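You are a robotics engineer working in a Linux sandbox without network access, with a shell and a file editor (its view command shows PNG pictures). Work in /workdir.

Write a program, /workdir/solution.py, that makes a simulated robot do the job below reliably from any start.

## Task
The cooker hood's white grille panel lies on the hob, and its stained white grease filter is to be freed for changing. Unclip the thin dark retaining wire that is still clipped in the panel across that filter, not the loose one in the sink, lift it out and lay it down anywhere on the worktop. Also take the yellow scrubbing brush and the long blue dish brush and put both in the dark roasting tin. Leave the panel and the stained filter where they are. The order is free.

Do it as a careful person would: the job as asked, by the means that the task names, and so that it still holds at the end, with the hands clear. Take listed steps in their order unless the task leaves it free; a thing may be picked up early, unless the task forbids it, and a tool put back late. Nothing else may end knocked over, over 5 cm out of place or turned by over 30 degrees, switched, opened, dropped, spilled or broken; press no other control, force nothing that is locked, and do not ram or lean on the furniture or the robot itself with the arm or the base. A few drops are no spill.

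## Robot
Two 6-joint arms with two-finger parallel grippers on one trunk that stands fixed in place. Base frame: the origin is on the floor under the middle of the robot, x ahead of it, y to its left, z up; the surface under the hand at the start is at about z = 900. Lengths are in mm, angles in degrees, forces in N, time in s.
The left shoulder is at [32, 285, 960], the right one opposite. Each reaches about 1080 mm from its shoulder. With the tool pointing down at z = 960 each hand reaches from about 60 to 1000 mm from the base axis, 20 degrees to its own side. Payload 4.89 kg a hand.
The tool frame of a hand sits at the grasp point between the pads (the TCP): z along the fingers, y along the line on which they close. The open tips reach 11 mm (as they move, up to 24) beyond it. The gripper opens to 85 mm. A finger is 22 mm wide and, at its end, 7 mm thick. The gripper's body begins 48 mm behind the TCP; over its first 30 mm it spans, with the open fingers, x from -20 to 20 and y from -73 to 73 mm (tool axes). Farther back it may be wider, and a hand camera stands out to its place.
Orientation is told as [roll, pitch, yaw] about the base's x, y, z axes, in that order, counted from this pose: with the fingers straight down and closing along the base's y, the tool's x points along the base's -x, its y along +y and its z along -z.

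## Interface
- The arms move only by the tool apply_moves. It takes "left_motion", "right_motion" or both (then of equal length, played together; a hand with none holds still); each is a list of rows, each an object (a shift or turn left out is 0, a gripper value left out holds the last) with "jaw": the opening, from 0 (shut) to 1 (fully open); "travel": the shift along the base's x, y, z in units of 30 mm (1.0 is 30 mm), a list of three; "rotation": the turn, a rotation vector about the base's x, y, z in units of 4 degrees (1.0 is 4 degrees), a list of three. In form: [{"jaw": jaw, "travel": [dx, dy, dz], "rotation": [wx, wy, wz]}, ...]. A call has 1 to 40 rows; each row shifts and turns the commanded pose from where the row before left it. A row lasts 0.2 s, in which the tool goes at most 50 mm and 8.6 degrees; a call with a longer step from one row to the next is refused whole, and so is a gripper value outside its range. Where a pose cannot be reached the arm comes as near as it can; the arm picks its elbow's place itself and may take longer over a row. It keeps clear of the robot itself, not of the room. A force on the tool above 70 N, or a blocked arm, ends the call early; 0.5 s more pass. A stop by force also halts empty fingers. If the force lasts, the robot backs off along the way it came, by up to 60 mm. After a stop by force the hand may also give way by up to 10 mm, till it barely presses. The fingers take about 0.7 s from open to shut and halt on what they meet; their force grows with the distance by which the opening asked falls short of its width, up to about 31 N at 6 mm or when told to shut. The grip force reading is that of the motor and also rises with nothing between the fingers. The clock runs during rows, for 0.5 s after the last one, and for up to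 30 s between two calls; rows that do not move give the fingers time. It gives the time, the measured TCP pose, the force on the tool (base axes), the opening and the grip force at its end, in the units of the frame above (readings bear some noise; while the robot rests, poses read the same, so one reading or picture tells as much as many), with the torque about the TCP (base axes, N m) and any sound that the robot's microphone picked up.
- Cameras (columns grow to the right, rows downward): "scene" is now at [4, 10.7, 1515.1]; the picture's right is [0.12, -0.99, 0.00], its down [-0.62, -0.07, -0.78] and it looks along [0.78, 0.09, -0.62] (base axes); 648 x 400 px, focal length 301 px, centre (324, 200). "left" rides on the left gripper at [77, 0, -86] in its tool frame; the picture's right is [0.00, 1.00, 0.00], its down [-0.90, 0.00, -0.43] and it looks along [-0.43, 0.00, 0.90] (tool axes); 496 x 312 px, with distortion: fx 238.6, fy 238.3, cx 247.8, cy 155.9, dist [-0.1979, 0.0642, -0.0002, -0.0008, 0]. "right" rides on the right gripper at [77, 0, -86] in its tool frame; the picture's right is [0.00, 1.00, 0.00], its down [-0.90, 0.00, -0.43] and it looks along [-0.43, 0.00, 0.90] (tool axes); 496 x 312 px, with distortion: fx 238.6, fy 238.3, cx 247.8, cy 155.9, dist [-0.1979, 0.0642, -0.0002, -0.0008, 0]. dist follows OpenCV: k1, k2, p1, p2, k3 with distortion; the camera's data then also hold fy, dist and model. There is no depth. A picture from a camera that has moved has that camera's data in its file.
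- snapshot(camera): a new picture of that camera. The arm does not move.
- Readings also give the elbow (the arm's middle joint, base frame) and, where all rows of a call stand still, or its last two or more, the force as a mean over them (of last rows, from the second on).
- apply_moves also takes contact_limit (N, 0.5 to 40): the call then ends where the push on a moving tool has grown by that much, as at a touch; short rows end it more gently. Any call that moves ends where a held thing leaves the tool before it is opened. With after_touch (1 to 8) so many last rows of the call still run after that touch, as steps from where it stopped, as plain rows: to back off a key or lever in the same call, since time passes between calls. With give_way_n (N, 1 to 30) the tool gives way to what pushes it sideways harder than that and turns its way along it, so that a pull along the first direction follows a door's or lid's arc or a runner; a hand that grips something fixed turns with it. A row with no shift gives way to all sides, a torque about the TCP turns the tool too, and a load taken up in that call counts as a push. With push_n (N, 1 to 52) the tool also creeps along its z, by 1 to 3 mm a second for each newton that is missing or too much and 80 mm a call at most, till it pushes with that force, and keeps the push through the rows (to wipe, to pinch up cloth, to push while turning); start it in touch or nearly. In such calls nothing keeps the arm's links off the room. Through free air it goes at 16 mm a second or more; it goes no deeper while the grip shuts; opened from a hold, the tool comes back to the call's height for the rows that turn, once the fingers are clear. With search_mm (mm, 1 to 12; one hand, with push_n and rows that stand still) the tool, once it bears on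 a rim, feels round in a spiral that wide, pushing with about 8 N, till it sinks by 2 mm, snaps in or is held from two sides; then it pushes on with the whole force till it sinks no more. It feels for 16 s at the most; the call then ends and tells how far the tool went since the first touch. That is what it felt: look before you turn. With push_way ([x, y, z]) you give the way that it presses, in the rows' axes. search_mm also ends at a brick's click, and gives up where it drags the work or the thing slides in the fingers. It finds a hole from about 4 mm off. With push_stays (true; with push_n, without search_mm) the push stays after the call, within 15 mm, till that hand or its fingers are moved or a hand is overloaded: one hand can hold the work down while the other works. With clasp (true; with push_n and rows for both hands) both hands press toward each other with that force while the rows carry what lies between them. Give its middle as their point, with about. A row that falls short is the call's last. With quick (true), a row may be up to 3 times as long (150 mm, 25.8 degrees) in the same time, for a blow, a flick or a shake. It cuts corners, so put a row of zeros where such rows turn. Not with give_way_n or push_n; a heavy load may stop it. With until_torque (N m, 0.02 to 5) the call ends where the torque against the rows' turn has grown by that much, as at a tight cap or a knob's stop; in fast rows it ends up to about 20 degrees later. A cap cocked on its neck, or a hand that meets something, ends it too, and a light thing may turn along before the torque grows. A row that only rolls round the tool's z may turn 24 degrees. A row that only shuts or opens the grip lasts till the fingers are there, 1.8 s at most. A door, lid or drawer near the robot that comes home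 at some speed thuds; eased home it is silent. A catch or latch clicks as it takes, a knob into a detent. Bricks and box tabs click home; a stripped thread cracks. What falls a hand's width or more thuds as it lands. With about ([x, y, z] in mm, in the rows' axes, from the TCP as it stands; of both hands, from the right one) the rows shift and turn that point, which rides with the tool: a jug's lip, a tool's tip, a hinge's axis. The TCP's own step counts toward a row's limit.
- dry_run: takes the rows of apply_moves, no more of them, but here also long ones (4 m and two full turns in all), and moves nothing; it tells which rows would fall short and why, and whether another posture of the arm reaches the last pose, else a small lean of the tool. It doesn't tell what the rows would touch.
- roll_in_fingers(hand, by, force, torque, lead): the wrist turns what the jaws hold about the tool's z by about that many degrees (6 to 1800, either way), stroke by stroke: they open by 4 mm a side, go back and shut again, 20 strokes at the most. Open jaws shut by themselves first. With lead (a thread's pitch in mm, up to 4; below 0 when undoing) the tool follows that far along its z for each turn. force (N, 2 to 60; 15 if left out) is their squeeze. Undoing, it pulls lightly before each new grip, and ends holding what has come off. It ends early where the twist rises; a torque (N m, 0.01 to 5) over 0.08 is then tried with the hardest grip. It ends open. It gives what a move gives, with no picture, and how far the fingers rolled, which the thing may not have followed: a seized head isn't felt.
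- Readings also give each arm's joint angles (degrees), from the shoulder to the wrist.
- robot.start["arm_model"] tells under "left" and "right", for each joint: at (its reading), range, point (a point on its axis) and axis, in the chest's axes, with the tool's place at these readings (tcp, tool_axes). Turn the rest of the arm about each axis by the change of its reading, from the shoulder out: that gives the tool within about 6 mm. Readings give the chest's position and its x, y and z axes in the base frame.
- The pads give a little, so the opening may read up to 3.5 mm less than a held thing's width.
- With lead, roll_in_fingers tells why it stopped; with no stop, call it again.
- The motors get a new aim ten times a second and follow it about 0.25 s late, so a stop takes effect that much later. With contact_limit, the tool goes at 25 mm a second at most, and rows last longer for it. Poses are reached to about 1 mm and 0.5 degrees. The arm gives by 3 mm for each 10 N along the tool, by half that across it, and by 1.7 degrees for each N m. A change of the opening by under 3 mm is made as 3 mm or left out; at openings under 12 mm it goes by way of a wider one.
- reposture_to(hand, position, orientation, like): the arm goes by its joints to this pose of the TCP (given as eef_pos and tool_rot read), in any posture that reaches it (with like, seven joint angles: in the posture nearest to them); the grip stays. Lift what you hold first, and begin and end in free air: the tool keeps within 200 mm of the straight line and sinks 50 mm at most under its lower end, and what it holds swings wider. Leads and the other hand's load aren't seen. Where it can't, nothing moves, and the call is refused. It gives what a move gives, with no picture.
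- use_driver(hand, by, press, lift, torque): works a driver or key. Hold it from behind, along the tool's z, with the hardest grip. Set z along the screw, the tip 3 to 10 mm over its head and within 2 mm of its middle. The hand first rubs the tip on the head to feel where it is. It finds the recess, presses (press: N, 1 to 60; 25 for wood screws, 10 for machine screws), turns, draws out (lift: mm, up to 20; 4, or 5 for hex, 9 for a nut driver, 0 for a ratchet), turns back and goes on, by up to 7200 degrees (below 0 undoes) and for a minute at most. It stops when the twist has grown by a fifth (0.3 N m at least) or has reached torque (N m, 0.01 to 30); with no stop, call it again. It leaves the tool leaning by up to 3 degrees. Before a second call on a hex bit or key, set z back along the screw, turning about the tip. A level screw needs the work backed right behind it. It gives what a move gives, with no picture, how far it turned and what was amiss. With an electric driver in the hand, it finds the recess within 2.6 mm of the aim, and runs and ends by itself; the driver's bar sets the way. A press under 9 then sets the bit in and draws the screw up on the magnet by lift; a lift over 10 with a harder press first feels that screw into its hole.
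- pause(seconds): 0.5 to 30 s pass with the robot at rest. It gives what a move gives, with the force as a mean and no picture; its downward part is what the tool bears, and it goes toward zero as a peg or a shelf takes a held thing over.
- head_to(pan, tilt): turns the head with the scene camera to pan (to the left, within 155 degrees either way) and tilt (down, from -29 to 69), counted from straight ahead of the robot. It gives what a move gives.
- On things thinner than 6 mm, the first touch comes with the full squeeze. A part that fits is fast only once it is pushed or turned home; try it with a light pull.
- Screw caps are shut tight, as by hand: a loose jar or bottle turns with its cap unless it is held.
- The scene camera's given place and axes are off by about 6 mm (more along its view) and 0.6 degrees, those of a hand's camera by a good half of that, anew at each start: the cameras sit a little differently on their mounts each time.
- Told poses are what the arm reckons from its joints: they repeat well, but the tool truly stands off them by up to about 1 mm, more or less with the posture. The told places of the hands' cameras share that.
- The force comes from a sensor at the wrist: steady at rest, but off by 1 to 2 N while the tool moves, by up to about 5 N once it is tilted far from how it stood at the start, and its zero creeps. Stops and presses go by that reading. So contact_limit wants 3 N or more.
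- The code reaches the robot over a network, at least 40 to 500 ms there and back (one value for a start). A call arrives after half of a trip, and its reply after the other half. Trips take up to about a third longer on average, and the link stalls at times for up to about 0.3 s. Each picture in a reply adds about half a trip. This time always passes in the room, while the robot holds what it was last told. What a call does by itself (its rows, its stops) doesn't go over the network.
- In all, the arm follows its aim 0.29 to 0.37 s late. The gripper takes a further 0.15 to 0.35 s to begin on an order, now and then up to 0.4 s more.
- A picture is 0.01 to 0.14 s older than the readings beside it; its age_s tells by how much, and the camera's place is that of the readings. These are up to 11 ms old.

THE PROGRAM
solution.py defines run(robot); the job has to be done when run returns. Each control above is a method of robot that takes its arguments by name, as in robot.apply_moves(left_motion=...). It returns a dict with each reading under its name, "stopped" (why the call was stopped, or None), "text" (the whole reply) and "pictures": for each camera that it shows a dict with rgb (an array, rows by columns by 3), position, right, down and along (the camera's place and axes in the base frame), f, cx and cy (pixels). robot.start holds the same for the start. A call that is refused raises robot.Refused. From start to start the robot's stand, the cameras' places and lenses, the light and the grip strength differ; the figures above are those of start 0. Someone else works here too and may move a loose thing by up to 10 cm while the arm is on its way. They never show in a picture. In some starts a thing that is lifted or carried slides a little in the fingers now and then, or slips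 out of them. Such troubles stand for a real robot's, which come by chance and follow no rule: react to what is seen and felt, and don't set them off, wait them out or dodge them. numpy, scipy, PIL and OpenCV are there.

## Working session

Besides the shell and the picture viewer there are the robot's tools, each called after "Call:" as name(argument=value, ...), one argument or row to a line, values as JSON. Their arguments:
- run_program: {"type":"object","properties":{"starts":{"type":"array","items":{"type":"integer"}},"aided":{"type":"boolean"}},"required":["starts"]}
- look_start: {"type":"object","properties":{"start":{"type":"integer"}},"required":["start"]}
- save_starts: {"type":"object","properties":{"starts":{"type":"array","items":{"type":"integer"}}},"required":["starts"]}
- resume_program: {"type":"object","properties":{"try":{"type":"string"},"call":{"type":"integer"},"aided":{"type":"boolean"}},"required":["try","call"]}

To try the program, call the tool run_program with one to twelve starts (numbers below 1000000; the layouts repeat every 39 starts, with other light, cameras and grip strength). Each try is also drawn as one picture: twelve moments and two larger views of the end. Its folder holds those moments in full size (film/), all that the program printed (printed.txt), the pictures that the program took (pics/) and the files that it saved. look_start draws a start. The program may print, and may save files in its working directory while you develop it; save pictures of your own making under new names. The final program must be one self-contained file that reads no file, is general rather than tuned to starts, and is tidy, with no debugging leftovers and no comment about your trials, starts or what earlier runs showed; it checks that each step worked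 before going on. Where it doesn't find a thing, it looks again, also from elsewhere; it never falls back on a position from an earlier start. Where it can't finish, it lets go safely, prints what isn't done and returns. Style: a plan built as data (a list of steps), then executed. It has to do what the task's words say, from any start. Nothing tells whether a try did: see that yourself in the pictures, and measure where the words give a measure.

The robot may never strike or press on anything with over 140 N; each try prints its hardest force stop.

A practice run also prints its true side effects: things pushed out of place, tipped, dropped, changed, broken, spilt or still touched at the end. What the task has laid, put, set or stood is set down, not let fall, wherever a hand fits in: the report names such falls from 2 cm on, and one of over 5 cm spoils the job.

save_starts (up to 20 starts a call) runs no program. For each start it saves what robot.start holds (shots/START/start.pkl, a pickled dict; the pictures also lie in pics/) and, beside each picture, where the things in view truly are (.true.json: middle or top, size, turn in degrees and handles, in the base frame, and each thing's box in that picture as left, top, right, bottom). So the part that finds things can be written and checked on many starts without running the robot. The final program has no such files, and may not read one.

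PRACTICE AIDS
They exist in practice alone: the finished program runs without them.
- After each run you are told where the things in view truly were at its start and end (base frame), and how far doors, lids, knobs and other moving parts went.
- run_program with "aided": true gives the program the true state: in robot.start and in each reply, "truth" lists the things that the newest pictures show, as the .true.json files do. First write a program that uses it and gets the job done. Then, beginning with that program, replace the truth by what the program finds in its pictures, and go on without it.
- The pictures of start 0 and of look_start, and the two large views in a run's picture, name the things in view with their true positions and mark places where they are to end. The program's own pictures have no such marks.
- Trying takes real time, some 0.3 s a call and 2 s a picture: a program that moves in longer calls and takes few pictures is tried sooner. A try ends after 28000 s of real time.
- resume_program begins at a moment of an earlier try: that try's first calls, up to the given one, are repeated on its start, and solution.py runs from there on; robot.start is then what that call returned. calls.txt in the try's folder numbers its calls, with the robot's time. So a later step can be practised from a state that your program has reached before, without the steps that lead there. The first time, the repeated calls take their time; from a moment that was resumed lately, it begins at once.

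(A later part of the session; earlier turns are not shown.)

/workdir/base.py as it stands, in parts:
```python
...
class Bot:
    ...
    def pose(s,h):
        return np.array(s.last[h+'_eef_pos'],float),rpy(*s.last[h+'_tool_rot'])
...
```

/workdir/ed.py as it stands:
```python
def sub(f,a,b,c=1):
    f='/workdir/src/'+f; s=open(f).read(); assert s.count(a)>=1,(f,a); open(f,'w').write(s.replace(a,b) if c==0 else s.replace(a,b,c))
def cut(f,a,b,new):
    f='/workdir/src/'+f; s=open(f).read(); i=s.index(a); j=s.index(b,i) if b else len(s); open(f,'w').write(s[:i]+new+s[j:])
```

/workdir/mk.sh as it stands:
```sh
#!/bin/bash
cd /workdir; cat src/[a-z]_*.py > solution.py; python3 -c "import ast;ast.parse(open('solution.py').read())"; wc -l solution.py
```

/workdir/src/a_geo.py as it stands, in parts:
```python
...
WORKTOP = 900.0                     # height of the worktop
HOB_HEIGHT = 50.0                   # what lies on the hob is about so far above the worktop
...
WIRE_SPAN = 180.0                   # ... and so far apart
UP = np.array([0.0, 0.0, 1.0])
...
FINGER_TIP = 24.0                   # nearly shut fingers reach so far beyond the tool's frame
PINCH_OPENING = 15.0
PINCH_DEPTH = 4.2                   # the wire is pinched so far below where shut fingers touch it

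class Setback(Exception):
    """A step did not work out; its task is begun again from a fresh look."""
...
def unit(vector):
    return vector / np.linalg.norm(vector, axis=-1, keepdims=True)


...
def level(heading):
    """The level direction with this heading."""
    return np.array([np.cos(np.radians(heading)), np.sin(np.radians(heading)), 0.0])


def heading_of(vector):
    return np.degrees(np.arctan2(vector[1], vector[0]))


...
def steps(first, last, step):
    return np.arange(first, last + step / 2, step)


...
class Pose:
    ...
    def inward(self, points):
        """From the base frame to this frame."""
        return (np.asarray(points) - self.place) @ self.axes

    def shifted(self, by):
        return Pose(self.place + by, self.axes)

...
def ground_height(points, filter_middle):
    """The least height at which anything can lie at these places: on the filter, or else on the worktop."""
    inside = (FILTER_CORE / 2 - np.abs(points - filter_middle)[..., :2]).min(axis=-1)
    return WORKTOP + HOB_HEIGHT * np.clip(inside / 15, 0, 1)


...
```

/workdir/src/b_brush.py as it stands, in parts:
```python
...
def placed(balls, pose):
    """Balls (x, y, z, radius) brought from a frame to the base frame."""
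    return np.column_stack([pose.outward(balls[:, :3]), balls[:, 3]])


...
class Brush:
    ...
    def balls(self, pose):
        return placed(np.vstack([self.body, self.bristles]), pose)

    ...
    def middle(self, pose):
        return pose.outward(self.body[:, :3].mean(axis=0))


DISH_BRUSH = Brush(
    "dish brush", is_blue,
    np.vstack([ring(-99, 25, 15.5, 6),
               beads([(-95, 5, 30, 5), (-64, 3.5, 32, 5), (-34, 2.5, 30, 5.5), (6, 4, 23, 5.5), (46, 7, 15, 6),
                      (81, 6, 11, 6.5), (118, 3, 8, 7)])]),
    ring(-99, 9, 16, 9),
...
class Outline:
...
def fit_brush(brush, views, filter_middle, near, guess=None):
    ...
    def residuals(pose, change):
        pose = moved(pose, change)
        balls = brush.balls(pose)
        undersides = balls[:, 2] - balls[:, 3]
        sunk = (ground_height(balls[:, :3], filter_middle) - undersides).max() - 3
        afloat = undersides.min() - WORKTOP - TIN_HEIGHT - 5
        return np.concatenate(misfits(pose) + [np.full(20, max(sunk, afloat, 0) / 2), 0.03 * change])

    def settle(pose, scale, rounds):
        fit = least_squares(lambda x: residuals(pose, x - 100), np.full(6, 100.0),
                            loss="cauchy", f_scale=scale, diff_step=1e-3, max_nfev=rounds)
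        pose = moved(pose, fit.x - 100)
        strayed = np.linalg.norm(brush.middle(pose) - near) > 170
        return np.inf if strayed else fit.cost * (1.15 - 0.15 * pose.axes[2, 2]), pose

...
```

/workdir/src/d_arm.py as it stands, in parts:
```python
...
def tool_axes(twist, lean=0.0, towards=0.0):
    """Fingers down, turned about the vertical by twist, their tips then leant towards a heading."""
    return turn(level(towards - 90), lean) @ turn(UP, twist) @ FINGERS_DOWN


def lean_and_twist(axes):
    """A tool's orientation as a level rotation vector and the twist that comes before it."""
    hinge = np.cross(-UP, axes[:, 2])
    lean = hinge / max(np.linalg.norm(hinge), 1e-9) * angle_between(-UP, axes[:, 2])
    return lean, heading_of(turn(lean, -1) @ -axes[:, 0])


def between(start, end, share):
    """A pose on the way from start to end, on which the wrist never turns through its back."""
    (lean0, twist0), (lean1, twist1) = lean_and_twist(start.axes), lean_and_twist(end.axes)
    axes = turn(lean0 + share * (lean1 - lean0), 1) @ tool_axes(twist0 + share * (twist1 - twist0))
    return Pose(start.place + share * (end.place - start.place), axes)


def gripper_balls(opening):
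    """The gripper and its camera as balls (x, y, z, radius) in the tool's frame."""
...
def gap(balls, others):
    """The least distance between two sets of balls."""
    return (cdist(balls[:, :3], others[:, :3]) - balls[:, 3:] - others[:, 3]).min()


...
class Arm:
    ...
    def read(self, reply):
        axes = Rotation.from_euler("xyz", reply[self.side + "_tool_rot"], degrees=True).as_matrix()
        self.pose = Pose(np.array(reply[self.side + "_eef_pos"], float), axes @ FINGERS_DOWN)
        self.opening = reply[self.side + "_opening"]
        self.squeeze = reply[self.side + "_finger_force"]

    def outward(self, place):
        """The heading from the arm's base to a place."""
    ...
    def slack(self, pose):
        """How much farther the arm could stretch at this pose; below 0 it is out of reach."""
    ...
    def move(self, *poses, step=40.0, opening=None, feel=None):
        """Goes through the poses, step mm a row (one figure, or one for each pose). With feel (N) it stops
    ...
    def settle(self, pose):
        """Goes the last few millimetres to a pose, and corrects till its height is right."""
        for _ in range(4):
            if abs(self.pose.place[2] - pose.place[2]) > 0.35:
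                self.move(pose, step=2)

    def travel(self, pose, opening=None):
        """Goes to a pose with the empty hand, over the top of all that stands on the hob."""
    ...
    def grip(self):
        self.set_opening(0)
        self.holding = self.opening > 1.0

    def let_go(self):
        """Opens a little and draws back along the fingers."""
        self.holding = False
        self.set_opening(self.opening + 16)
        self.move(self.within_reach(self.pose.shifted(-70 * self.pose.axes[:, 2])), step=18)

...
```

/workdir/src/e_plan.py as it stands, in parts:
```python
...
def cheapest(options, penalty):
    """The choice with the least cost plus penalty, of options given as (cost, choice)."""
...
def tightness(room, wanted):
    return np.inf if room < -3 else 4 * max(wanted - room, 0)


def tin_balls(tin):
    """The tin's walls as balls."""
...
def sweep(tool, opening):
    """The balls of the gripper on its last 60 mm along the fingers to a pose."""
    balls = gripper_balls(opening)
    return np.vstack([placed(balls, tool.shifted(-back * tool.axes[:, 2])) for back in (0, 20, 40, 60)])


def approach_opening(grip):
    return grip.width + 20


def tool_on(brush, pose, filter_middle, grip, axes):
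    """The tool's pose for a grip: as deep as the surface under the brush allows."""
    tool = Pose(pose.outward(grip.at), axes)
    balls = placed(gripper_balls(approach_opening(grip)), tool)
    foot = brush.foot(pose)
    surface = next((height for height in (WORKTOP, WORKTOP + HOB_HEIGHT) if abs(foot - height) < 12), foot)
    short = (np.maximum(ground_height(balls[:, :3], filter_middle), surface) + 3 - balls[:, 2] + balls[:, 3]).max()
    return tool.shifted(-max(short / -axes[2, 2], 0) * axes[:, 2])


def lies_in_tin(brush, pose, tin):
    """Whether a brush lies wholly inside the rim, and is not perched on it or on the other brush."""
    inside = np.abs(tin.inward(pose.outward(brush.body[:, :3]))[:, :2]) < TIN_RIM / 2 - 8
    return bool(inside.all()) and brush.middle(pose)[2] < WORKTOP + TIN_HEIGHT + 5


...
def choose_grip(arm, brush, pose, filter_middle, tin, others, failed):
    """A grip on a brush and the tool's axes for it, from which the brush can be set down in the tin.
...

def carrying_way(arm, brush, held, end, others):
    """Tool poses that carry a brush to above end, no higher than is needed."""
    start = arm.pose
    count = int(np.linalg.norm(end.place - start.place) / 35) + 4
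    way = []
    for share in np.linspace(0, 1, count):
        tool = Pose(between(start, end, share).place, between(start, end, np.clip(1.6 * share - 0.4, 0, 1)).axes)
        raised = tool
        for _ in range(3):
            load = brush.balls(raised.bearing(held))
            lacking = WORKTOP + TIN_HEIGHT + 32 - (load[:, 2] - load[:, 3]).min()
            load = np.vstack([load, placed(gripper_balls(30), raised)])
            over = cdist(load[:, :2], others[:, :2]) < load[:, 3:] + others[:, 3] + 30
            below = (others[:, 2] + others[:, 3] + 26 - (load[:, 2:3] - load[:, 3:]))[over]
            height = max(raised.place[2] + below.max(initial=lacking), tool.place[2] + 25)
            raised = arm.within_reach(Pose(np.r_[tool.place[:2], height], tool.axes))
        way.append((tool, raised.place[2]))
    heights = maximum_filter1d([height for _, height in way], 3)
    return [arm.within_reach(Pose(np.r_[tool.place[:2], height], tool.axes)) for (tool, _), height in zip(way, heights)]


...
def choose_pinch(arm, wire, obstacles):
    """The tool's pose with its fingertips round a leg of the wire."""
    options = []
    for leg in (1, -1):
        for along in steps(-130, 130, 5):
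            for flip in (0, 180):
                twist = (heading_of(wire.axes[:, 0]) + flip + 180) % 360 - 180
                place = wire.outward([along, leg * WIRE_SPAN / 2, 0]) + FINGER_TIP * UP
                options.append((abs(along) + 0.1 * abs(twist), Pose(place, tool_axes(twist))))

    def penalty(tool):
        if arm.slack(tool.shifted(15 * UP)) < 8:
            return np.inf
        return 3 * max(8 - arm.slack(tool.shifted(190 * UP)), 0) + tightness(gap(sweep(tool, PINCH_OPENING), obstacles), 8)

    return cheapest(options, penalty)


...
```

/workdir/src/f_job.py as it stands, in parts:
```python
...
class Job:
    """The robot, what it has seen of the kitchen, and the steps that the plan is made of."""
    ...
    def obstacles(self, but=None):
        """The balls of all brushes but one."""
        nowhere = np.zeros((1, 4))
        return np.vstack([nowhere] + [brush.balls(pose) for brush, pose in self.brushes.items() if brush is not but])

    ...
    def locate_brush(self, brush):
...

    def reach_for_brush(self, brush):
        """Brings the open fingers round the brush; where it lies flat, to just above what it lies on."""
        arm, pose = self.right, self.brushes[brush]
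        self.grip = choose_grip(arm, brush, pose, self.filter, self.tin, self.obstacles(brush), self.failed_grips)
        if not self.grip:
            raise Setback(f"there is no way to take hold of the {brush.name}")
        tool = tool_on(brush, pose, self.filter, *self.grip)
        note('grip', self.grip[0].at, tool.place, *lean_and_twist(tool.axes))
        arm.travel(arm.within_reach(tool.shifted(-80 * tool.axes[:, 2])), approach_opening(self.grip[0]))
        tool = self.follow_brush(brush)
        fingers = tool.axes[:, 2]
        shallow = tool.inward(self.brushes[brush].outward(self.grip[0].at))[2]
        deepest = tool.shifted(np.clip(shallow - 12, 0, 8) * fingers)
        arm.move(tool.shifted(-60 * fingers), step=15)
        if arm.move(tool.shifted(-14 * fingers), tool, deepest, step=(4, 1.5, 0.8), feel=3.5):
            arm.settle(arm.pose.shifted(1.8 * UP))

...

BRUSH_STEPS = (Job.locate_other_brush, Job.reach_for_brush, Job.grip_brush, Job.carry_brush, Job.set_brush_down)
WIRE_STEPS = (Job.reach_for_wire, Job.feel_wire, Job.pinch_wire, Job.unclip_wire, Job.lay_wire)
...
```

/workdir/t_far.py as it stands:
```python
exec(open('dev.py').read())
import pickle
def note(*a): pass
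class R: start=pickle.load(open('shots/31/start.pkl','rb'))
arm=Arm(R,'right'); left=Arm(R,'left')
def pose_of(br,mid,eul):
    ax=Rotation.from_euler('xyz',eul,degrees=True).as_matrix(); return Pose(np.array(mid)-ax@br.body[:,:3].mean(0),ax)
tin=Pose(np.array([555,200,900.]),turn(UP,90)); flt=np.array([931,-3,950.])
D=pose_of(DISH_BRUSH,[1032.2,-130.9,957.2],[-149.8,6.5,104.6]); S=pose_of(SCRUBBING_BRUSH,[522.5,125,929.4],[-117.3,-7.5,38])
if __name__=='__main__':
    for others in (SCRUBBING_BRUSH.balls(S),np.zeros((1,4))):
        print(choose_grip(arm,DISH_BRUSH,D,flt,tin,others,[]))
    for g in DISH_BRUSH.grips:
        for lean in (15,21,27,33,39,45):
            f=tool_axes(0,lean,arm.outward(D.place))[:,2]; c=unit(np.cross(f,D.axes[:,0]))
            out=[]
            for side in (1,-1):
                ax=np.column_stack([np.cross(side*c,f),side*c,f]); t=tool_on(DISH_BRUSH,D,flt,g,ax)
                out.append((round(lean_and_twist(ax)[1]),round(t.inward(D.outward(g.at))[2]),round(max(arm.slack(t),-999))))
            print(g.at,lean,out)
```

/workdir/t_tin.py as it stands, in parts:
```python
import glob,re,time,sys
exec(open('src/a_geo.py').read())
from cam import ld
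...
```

```bash
cd /workdir && python3 - <<'E'
from ed import *
sub('b_brush.py',"undersides).max() - 3","undersides).max() - 1")
sub('d_arm.py','''        """Goes the last few millimetres to a pose, and corrects till its height is right."""
        for _ in range(4):
            if abs(self.pose.place[2] - pose.place[2]) > 0.35:
                self.move(pose, step=2)
''','''        """Goes the last few millimetres to a pose, and corrects till its height is right or it bears on something."""
        for _ in range(4):
            if abs(self.pose.place[2] - pose.place[2]) > 0.35 and self.borne < 5:
                self.move(pose, step=2)
''')
sub('d_arm.py','''        self.squeeze = reply[self.side + "_finger_force"]
''','''        self.squeeze = reply[self.side + "_finger_force"]
        self.borne = reply[self.side + "_ft_force"][2]
''')
sub('e_plan.py',"options.append((abs(along) + 0.1 * abs(twist), Pose(place, tool_axes(twist))))",
"""below = max(WIRE_SPAN / 2 * -leg * wire.axes[2, 1] - 8, 0)
                options.append((abs(along) + 0.1 * abs(twist) + 3 * below, Pose(place, tool_axes(twist))))""")
sub('e_plan.py','''    """The tool's pose with its fingertips round a leg of the wire."""''','''    """The tool's pose with its fingertips round a leg of the wire, by choice the higher one."""''')
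sub('e_plan.py',"""        return 3 * max(8 - arm.slack(tool.shifted(190 * UP)), 0) + tightness(gap(sweep(tool, PINCH_OPENING), obstacles), 8)""",
"""        room = gap(sweep(tool, PINCH_OPENING), obstacles)
        return 3 * max(8 - arm.slack(tool.shifted(190 * UP)), 0) + tightness(room, 8)""")
cut('e_plan.py','def tool_on(','def lies_in_tin','''def height_to_spare(brush, pose, filter_middle, balls):
    """How far some balls near a brush are above what it lies on."""
    foot = brush.foot(pose)
    surface = next((height for height in (WORKTOP, WORKTOP + HOB_HEIGHT) if abs(foot - height) < 12), foot)
    return (balls[:, 2] - balls[:, 3] - np.maximum(ground_height(balls[:, :3], filter_middle), surface)).min()


def tool_on(brush, pose, filter_middle, grip, axes):
    """The tool's pose for a grip: as deep as the surface under the brush allows."""
    tool = Pose(pose.outward(grip.at), axes)
    short = 3 - height_to_spare(brush, pose, filter_middle, placed(gripper_balls(approach_opening(grip)), tool))
    return tool.shifted(-max(short / -axes[2, 2], 0) * axes[:, 2])


''')
sub('e_plan.py','def carrying_way(','''def choose_rake(arm, brush, pose, filter_middle, obstacles):
    """The tool's poses before and after it draws a brush nearer with shut fingertips, or None."""
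    outward = arm.outward(pose.place)
    away = unit(np.cross(UP, pose.axes[:, 0]))
    away *= np.sign(away @ level(outward))
    options = []
    for lean in steps(0, 48, 3):
        for twist in heading_of(away) + np.array([-90, 0, 90]):
            axes = tool_axes((twist + 180) % 360 - 180, lean, outward)
            for behind in steps(20, 70, 5):
                tool = Pose(pose.outward(brush.grips[0].at) + behind * away - FINGER_TIP * axes[:, 2], axes)
                spare = height_to_spare(brush, pose, filter_middle, placed(gripper_balls(0), tool))
                start = tool.shifted(-spare * UP)
                options.append((lean + behind, (start, start.shifted(-(behind + RAKE_STROKE) * away))))

    def penalty(stroke):
        start, end = stroke
        if min(arm.slack(start), arm.slack(start.shifted(-60 * start.axes[:, 2]))) < 12:
            return np.inf
        hand = np.vstack([sweep(between(start, end, share), 0) for share in steps(0, 1, 0.2)])
        return tightness(gap(sweep(start, 0), brush.balls(pose)), 8) + tightness(gap(hand, obstacles), 8)

    return cheapest(options, penalty)


def carrying_way(''')
sub('a_geo.py',"PINCH_OPENING = 15.0\n","RAKE_STROKE = 80.0                  # a brush that cannot be gripped where it lies is drawn so far\nPINCH_OPENING = 15.0\n")
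cut('f_job.py','    def reach_for_brush(',"        note('grip'",'''    def has_grip(self, brush):
        self.grip = choose_grip(self.right, brush, self.brushes[brush], self.filter, self.tin, self.obstacles(brush),
                                self.failed_grips)
        return self.grip is not None

    def find_grip(self, brush):
        """Chooses a grip. A brush that cannot be gripped where it lies is first drawn nearer."""
        if not self.has_grip(brush):
            self.rake_brush(brush)
            self.locate_brush(brush)
            if not self.has_grip(brush):
                raise Setback(f"there is no way to take hold of the {brush.name}")

    def rake_brush(self, brush):
        arm = self.right
        stroke = choose_rake(arm, brush, self.brushes[brush], self.filter,
                             np.vstack([self.obstacles(brush), tin_balls(self.tin)]))
        if not stroke:
            raise Setback(f"the {brush.name} is out of reach")
        start, end = stroke
        note('rake', start.place, end.place, *lean_and_twist(start.axes))
        arm.travel(start.shifted(-60 * start.axes[:, 2]), 0)
        if not arm.move(start.shifted(8 * UP), start.shifted(-8 * UP), step=(4, 1), feel=3.5):
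            raise Setback(f"the fingers met nothing behind the {brush.name}")
        arm.settle(arm.pose.shifted(3 * UP))
        arm.move(arm.pose.shifted(end.place - start.place), step=5, feel=8)
        arm.move(arm.pose.shifted(0.1 * (start.place - end.place)), step=5)
        arm.let_go()

    def reach_for_brush(self, brush):
        """Brings the open fingers round the brush; where it lies flat, to just above what it lies on."""
        arm = self.right
        tool = tool_on(brush, self.brushes[brush], self.filter, *self.grip)
''')
sub('f_job.py',"BRUSH_STEPS = (Job.locate_other_brush, Job.reach_for_brush, Job.grip_brush, Job.carry_brush, Job.set_brush_down)",
"BRUSH_STEPS = (Job.locate_other_brush, Job.find_grip, Job.reach_for_brush, Job.grip_brush, Job.carry_brush,\n               Job.set_brush_down)")
E
./mk.sh; cat > t_far2.py <<'E'
exec(open('t_far.py').read().split("if __name__")[0])
t=time.time()
for mid,eul in (([1032.2,-130.9,959.2],[-149.8,6.5,104.6]),([1060,-130.9,959.2],[-149.8,6.5,90]),([1040,50,959.2],[-149.8,6.5,90]),([1000,-130,959.2],[149.8,6.5,90]),([970,-130,959.2],[149.8,6.5,90]),([950,-130,959.2],[149.8,6.5,90]),([1030,-130,974],[0,0,90]),([1060,-130,974],[0,0,90])):
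    D=pose_of(DISH_BRUSH,mid,eul); g=choose_grip(arm,DISH_BRUSH,D,flt,tin,np.zeros((1,4)),[])
    r=choose_rake(arm,DISH_BRUSH,D,flt,tin_balls(tin))
    print(mid,'grip',g and (g[0].at,lean_and_twist(g[1])[0],round(tool_on(DISH_BRUSH,D,flt,*g).inward(D.outward(g[0].at))[2])),'rake',r and (r[0].place,r[1].place,*lean_and_twist(r[0].axes)),round(time.time()-t,1))
E
python3 t_far2.py; grep -n "" runs/023_start31/calls.txt | sed -n 62,72p; grep -n "test drop" -A6 runs/023_start31/log.txt | cut -c1-100
```

```text
1389 solution.py
[1032.2, -130.9, 959.2] grip None rake (array([1051.8, -137.3,  974.1]), array([ 940.5, -166.3,  974.1]), array([ 11.5, -37.3,   0. ]), np.float64(14.599999999999993)) 0.6
[1060, -130.9, 959.2] grip None rake (array([1066.1, -146.2,  972.3]), array([ 961.1, -146.2,  972.3]), array([ 12.8, -43.2,   0. ]), np.float64(-89.99999999999999)) 1.2
[1040, 50, 959.2] grip None rake None 1.7
[1000, -130, 959.2] grip None rake (array([1021.2, -144.2,  974.3]), array([ 911.2, -144.2,  974.3]), array([  9.2, -28.5,   0. ]), np.float64(-90.00000000000001)) 2.2
[970, -130, 959.2] grip None rake (array([ 993.4, -143.6,  974.7]), array([ 883.4, -143.6,  974.7]), array([  7.6, -22.8,   0. ]), np.float64(-90.00000000000001)) 2.7
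[950, -130, 959.2] grip None rake (array([ 970.6, -142.9,  974.9]), array([ 865.6, -142.9,  974.9]), array([  5.8, -17. ,   0. ]), np.float64(-90.00000000000001)) 3.2
[1030, -130, 974] grip ((-18, 0, 27), array([  9.7, -31.5,   0. ]), 9) rake (array([1068.8, -145. ,  973.7]), array([ 933.8, -145. ,  973.7]), array([ 13.2, -43. ,   0. ]), np.float64(1.3176918038525338e-15)) 4.3
[1060, -130, 974] grip ((-18, 0, 27), array([ 12. , -40.3,   0. ]), 12) rake None 5.0
62:62 125.8 s apply_moves
63:63 125.9 s snapshot
64:64 130.4 s apply_moves
65:65 130.5 s snapshot
66:66 135.7 s apply_moves
67:67 135.8 s snapshot
68:68 138.8 s apply_moves
69:69 138.9 s snapshot
70:70 144.7 s apply_moves
71:71 144.8 s snapshot
72:72 150.0 s apply_moves
102:   PRINT put the scrubbing brush in the tin: test drop
103-r t118.4 [ 329.7 -339.2 1320.1] l[ 0.1 -0.5] tw-0 F[ 0.2  0.  -0.2] o69.4 0.1   
104-   PIC 24 scene TRUE scrubbing brush ([528.0, 126.0, 930.0], 37.0, 106)
105-   tin score 0.72 [552. 198. 900.]
106-r t122.7 [ 460.7  123.4 1198.7] l[ 0.7 -5.5] tw7 F[ 0.  -0.4  0.1] o85.1 0.2   
107-   PIC 25 right
108-   fingers 0.35 [-1.3  2.3  2.5]
```

```bash
cd /workdir && python3 - <<'E'
from ed import *
sub('e_plan.py','''    """The tool's poses before and after it draws a brush nearer with shut fingertips, or None."""''','''    """The tool's poses before and after it draws a brush nearer over the filter with shut fingertips, or None."""''')
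sub('e_plan.py','''    away *= np.sign(away @ level(outward))
''','''    away *= np.sign(away @ level(outward))
    if ground_height(brush.middle(pose) - (RAKE_STROKE + 30) * away, filter_middle) == WORKTOP:
        return None
''')
E
./mk.sh; sed -n 26,31p runs/023_start31/calls.txt; grep -n "left the tool" -A3 runs/023_start31/log.txt | cut -c1-80
```

```text
1391 solution.py
26 48.8 s snapshot
27 51.5 s apply_moves
28 56.3 s apply_moves
29 56.4 s snapshot
30 61.7 s apply_moves
31 61.8 s snapshot
50:r t51.5 [ 965.  -183.3 1086.5] l[  5.8 -21. ] tw85 F[-0.1  1.  -0.3] o0.0 30.
51-   PRINT put the dish brush in the tin: it slipped out of the fingers
52-r t56.3 [ 329.  -339.2 1320. ] l[ 0.1 -0. ] tw0 F[0.  0.  0.1] o0.0 30.7   
53-   PIC 13 scene TRUE scrubbing brush ([885.0, -121.0, 991.0], 0.0, 0) TRUE di
```

Call:
resume_program(
  try="023_start31",
  call=28,
  aided=true,
)

```text
start 31: the program ran to its end; ended at 437 s after 178 calls; force stops 0; side effects: none; picture: runs/024_start31/film.png
truly, at the start (base frame, mm): hood grille panel middle [932.0, 0.0, 998.0], turned -90.0 degrees; scrubbing brush middle [887.0, -120.0, 991.0], turned 0.0 degrees; roasting tin middle [555.0, 200.0, 932.0], turned -90.0 degrees; dish brush middle [967.0, -167.0, 990.0], turned -92.0 degrees; oven mode dial middle [397.0, 142.0, 806.0], turned to 0.0 degrees (shut 0.0, open 270.0)
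truly, at the end (base frame, mm): hood grille panel middle [932.0, 0.0, 998.0], turned -90.0 degrees; scrubbing brush middle [505.0, 196.0, 946.0], turned 90.0 degrees; roasting tin middle [555.0, 200.0, 932.0], turned -90.0 degrees; dish brush middle [604.0, 191.0, 921.0], turned -77.0 degrees
truly, parts that move: oven mode dial turns from 0 (shut) to 270 (open) degrees: 0 at the start, 0 to 0 on the way, 0 at the end; front left knob turns from 0 (shut) to 170 (open) degrees: 0 at the start, 0 to 0 on the way, 0 at the end; right slide bolt slides from 0 (shut) to 12 (open) mm: 0 at the start, 0 to 0 on the way, 0 at the end; left slide bolt slides from 0 (shut) to 12 (open) mm: 0 at the start, 0 to 0 on the way, 0 at the end; spray trigger turns from 0 (shut) to 20 (open) degrees: -0 at the start, -0 to -0 on the way, -0 at the end; oven temperature dial turns from 0 (shut) to 260 (open) degrees: 0 at the start, 0 to 0 on the way, 0 at the end; front right knob turns from 0 (shut) to 170 (open) degrees: 0 at the start, 0 to 0 on the way, 0 at the end; top drawer unit drawer slides from 0 (shut) to 475 (open) mm: 0 at the start, 0 to 0 on the way, 0 at the end
put the dish brush in the tin: it slipped out of the fingers
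Done. cpu 47
```

```bash
cd /workdir && sed -n '/STEP set_brush_down/,$p' runs/024_start31/log.txt | grep -vE "fingers [0-9]|tin score|PIC [0-9]+ (left|right|scene)$|o85|^l t|fit scrub|1319|1320" | cut -c1-165 | sed -n 5,75p
```

```text
r t130.5 [ 508.5  178.1 1050. ] l[7.8 2.1] tw90 F[0.3 0.2 0. ] o41.6 0.1   
r t139.8 [ 454.2  177.3 1198.9] l[ 0.6 -5.5] tw10 F[-0.1  0.4  0.1] o84.8 0.1   
   fit dish brush 0.27 [1030.  -130.1  959. ] [-150.4    6.5  104.4] 948.2
   STEP locate_other_brush
   STEP find_grip
   rake [1049.6 -136.7  974.1] [ 938.2 -165.3  974.1] [ 11.5 -37.3   0. ] 14.43
r t159.5 [1013.5 -147.7 1021.3] l[ 11.5 -37.4] tw15 F[0.3 0.6 0.4] o0.0 27.3   
r t165.3 [1049.4 -136.6  975.5] l[ 11.5 -37.3] tw15 F[0.5 0.7 1.2] o0.0 26.9 {'contact_limit': 3.5} stopped in row 26 (right hand): the force on the tool changed by 
r t166.5 [1049.3 -136.4  978. ] l[ 11.5 -37.3] tw15 F[-0.1  0.6  0.1] o0.0 27.7   
r t167.5 [1049.8 -137.8  978.9] l[ 11.5 -37.3] tw15 F[0.4 0.6 0.1] o0.0 27.1   
r t168.5 [1049.5 -136.3  978.7] l[ 11.5 -37.3] tw15 F[0.1 0.7 0.4] o0.0 27.0   
r t174.1 [ 939.4 -164.5  978.7] l[ 11.5 -37.4] tw15 F[1.3 1.5 2.6] o0.0 27.5 {'contact_limit': 8}  
r t175.4 [ 950.2 -161.4  977.9] l[ 11.5 -37.2] tw15 F[-0.1  0.5  0.1] o0.0 27.8   
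r t176.8 [ 950.2 -161.3  978. ] l[ 11.5 -37.3] tw15 F[0.  0.4 0.1] o16.0 0.0   
r t178.4 [ 907.7 -174.6 1032.4] l[ 11.5 -37.3] tw15 F[0.8 1.5 0. ] o16.0 0.1   
   PIC 24 scene TRUE dish brush ([928.0, -156.0, 962.0], -43.0, 138)
   fit dish brush 0.28 [ 928.3 -160.5  960.8] [-142.5    3.9  135.7] 949.12
   STEP reach_for_brush
   grip (-18, 0, 27) [ 928.7 -168.9  980.3] [ -2.6 -11.7   0. ] -44.47
r t196.3 [ 912.  -165.8 1058. ] l[ -2.4 -11.7] tw-45 F[0.  0.6 0.1] o38.1 0.1   
   fit dish brush 0.29 [ 928.3 -159.8  960. ] [-143.6    4.4  135.2] 948.54
r t197.8 [ 916.1 -165.1 1039.2] l[ -2.8 -11.9] tw-45 F[0.  0.9 0.2] o38.1 0.1   
r t204.5 [ 929.5 -168.7  976.6] l[ -2.4 -11.7] tw-45 F[0.5 0.6 1.5] o38.1 0.0 {'contact_limit': 3.5} stopped in row 30 (right hand): the force on the tool changed by
r t205.5 [ 929.1 -168.8  977.7] l[ -2.4 -11.7] tw-45 F[0.1 0.6 0.3] o38.1 0.1   
r t206.5 [ 930.1 -168.7  979.1] l[ -2.4 -11.7] tw-45 F[-0.1  0.4  0. ] o38.1 0.1   
r t207.6 [ 929.5 -169.   978.1] l[ -2.5 -11.3] tw-45 F[0.2 0.4 0.3] o38.1 0.0   
   STEP grip_brush
   fit dish brush 0.31 [ 928.8 -160.   959.5] [-144.1    4.4  135.2] 948.1
r t209.5 [ 929.5 -168.9  978.1] l[ -2.5 -11.3] tw-45 F[0.5 0.4 0.2] o16.3 37.9   
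   STEP carry_brush
   PIC 29 scene TRUE dish brush ([925.0, -158.0, 962.0], -36.0, 137)
   place [599.  176.1 939.6] [-5.4 -6.2  0. ] -89.99 [1027, 1027, 1027, 1027, 1027, 1028, 1029, 1029, 1030, 1031, 1031, 1032, 1032, 1033, 1033, 1033, 1033]
r t212.3 [ 906.  -143.8 1026.3] l[ -2.6 -11.2] tw-45 F[ 0.1  0.6 -0.3] o0.0 29.8  stopped in row 8 (right hand): the held thing left the tool; the comma 
   PRINT put the dish brush in the tin: it slipped out of the fingers
r t214.0 [ 905.8 -143.8 1026.6] l[ -2.5 -11.3] tw-45 F[0.  0.3 0. ] o16.0 0.0   
r t215.6 [ 892.8 -140.8 1094.6] l[ -2.2 -12.9] tw-45 F[ 0.3  0.7 -0.2] o16.0 0.1   
   PIC 30 scene TRUE dish brush ([926.0, -148.0, 965.0], -32.0, 99)
   fit dish brush 0.37 [ 928.2 -154.6  966.4] [-112.3    3.7  146.5] 950.74
   STEP locate_other_brush
   STEP find_grip
   STEP reach_for_brush
   grip (-18, 0, 27) [ 930.9 -163.6  979.7] [ -2.5 -11.7   0. ] -33.68
r t245.7 [ 914.  -160.2 1059. ] l[ -2.1 -12.1] tw-34 F[0.4 0.2 0.5] o38.4 0.0   
   fit dish brush 0.38 [ 928.6 -154.4  965.3] [-112.6    3.5  146.3] 949.36
r t247.1 [ 919.2 -160.5 1038. ] l[ -2.8 -11.6] tw-34 F[0.4 0.8 0.4] o38.4 0.1   
r t253.5 [ 932.  -164.3  975.8] l[ -2.4 -11.5] tw-34 F[0.2 0.2 1.6] o38.4 0.2 {'contact_limit': 3.5}  
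   STEP grip_brush
   fit dish brush 0.41 [ 928.8 -154.4  965.4] [-113.     3.3  146.3] 949.08
r t255.4 [ 931.8 -164.6  976.3] l[ -2.3 -11.6] tw-33 F[ 0.  -0.1  3.6] o12.8 37.3   
   STEP carry_brush
   PIC 38 scene TRUE dish brush ([922.0, -152.0, 965.0], -21.0, 102)
   place [597.5 175.6 936. ] [-7.6 -4.5  0. ] -89.81 [1024, 1024, 1024, 1024, 1025, 1026, 1027, 1028, 1028, 1029, 1029, 1029, 1029, 1029, 1029, 1029, 1029]
r t264.0 [ 599.6  174.9 1028.3] l[-7.9 -4.7] tw-90 F[ 0.3 -0.2 -0.9] o12.8 37.3   
   PIC 39 scene TRUE dish brush ([604.0, 191.0, 1018.0], -77.0, 102)
   STEP set_brush_down
r t270.5 [598.6 174.9 935.7] l[-7.8 -4.7] tw-90 F[ 0.  -0.2 -0.6] o12.8 38.1 {'contact_limit': 4.5} stopped in row 27 (right hand): the force on the tool changed by 
   PIC 40 scene TRUE dish brush ([603.0, 190.0, 925.0], -78.0, 102)
r t272.4 [598.7 174.8 936. ] l[-7.3 -4.6] tw-90 F[ 0.  -0.1  0. ] o28.8 0.0   
r t274.0 [ 592.3  183.9 1005.4] l[-7.3 -4.6] tw-90 F[-0.1  0.   0.2] o28.8 0.2   
   PIC 41 scene TRUE dish brush ([604.0, 191.0, 921.0], -77.0, 96)
r t283.5 [ 520.7  168.4 1197.7] l[ 0.1 -5.8] tw6 F[-0.5  0.3  0.5] o84.8 0.2   
r t286.6 [ 535.   149.1 1198. ] l[ 5.4 -2.1] tw66 F[0.  0.  0.3] o84.8 0.1   
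   fit dish brush 0.34 [604.7 185.2 915.9] [-142.1    7.7   98.9] 900.87
   wire 0.62 [913.2 148.7 952.2] [ 0.8  0.9 -0.1]
   wire room 0.0 948.15 956.27
   STEP reach_for_wire
   miss 1.78 0.77 [823.4 237.1 978.8] -0.1
   miss -0.07 0.87 [823.4 236.9 978.8] -0.28
   STEP feel_wire
   STEP pinch_wire
   side [-0.3 -0.5  0.1]
```

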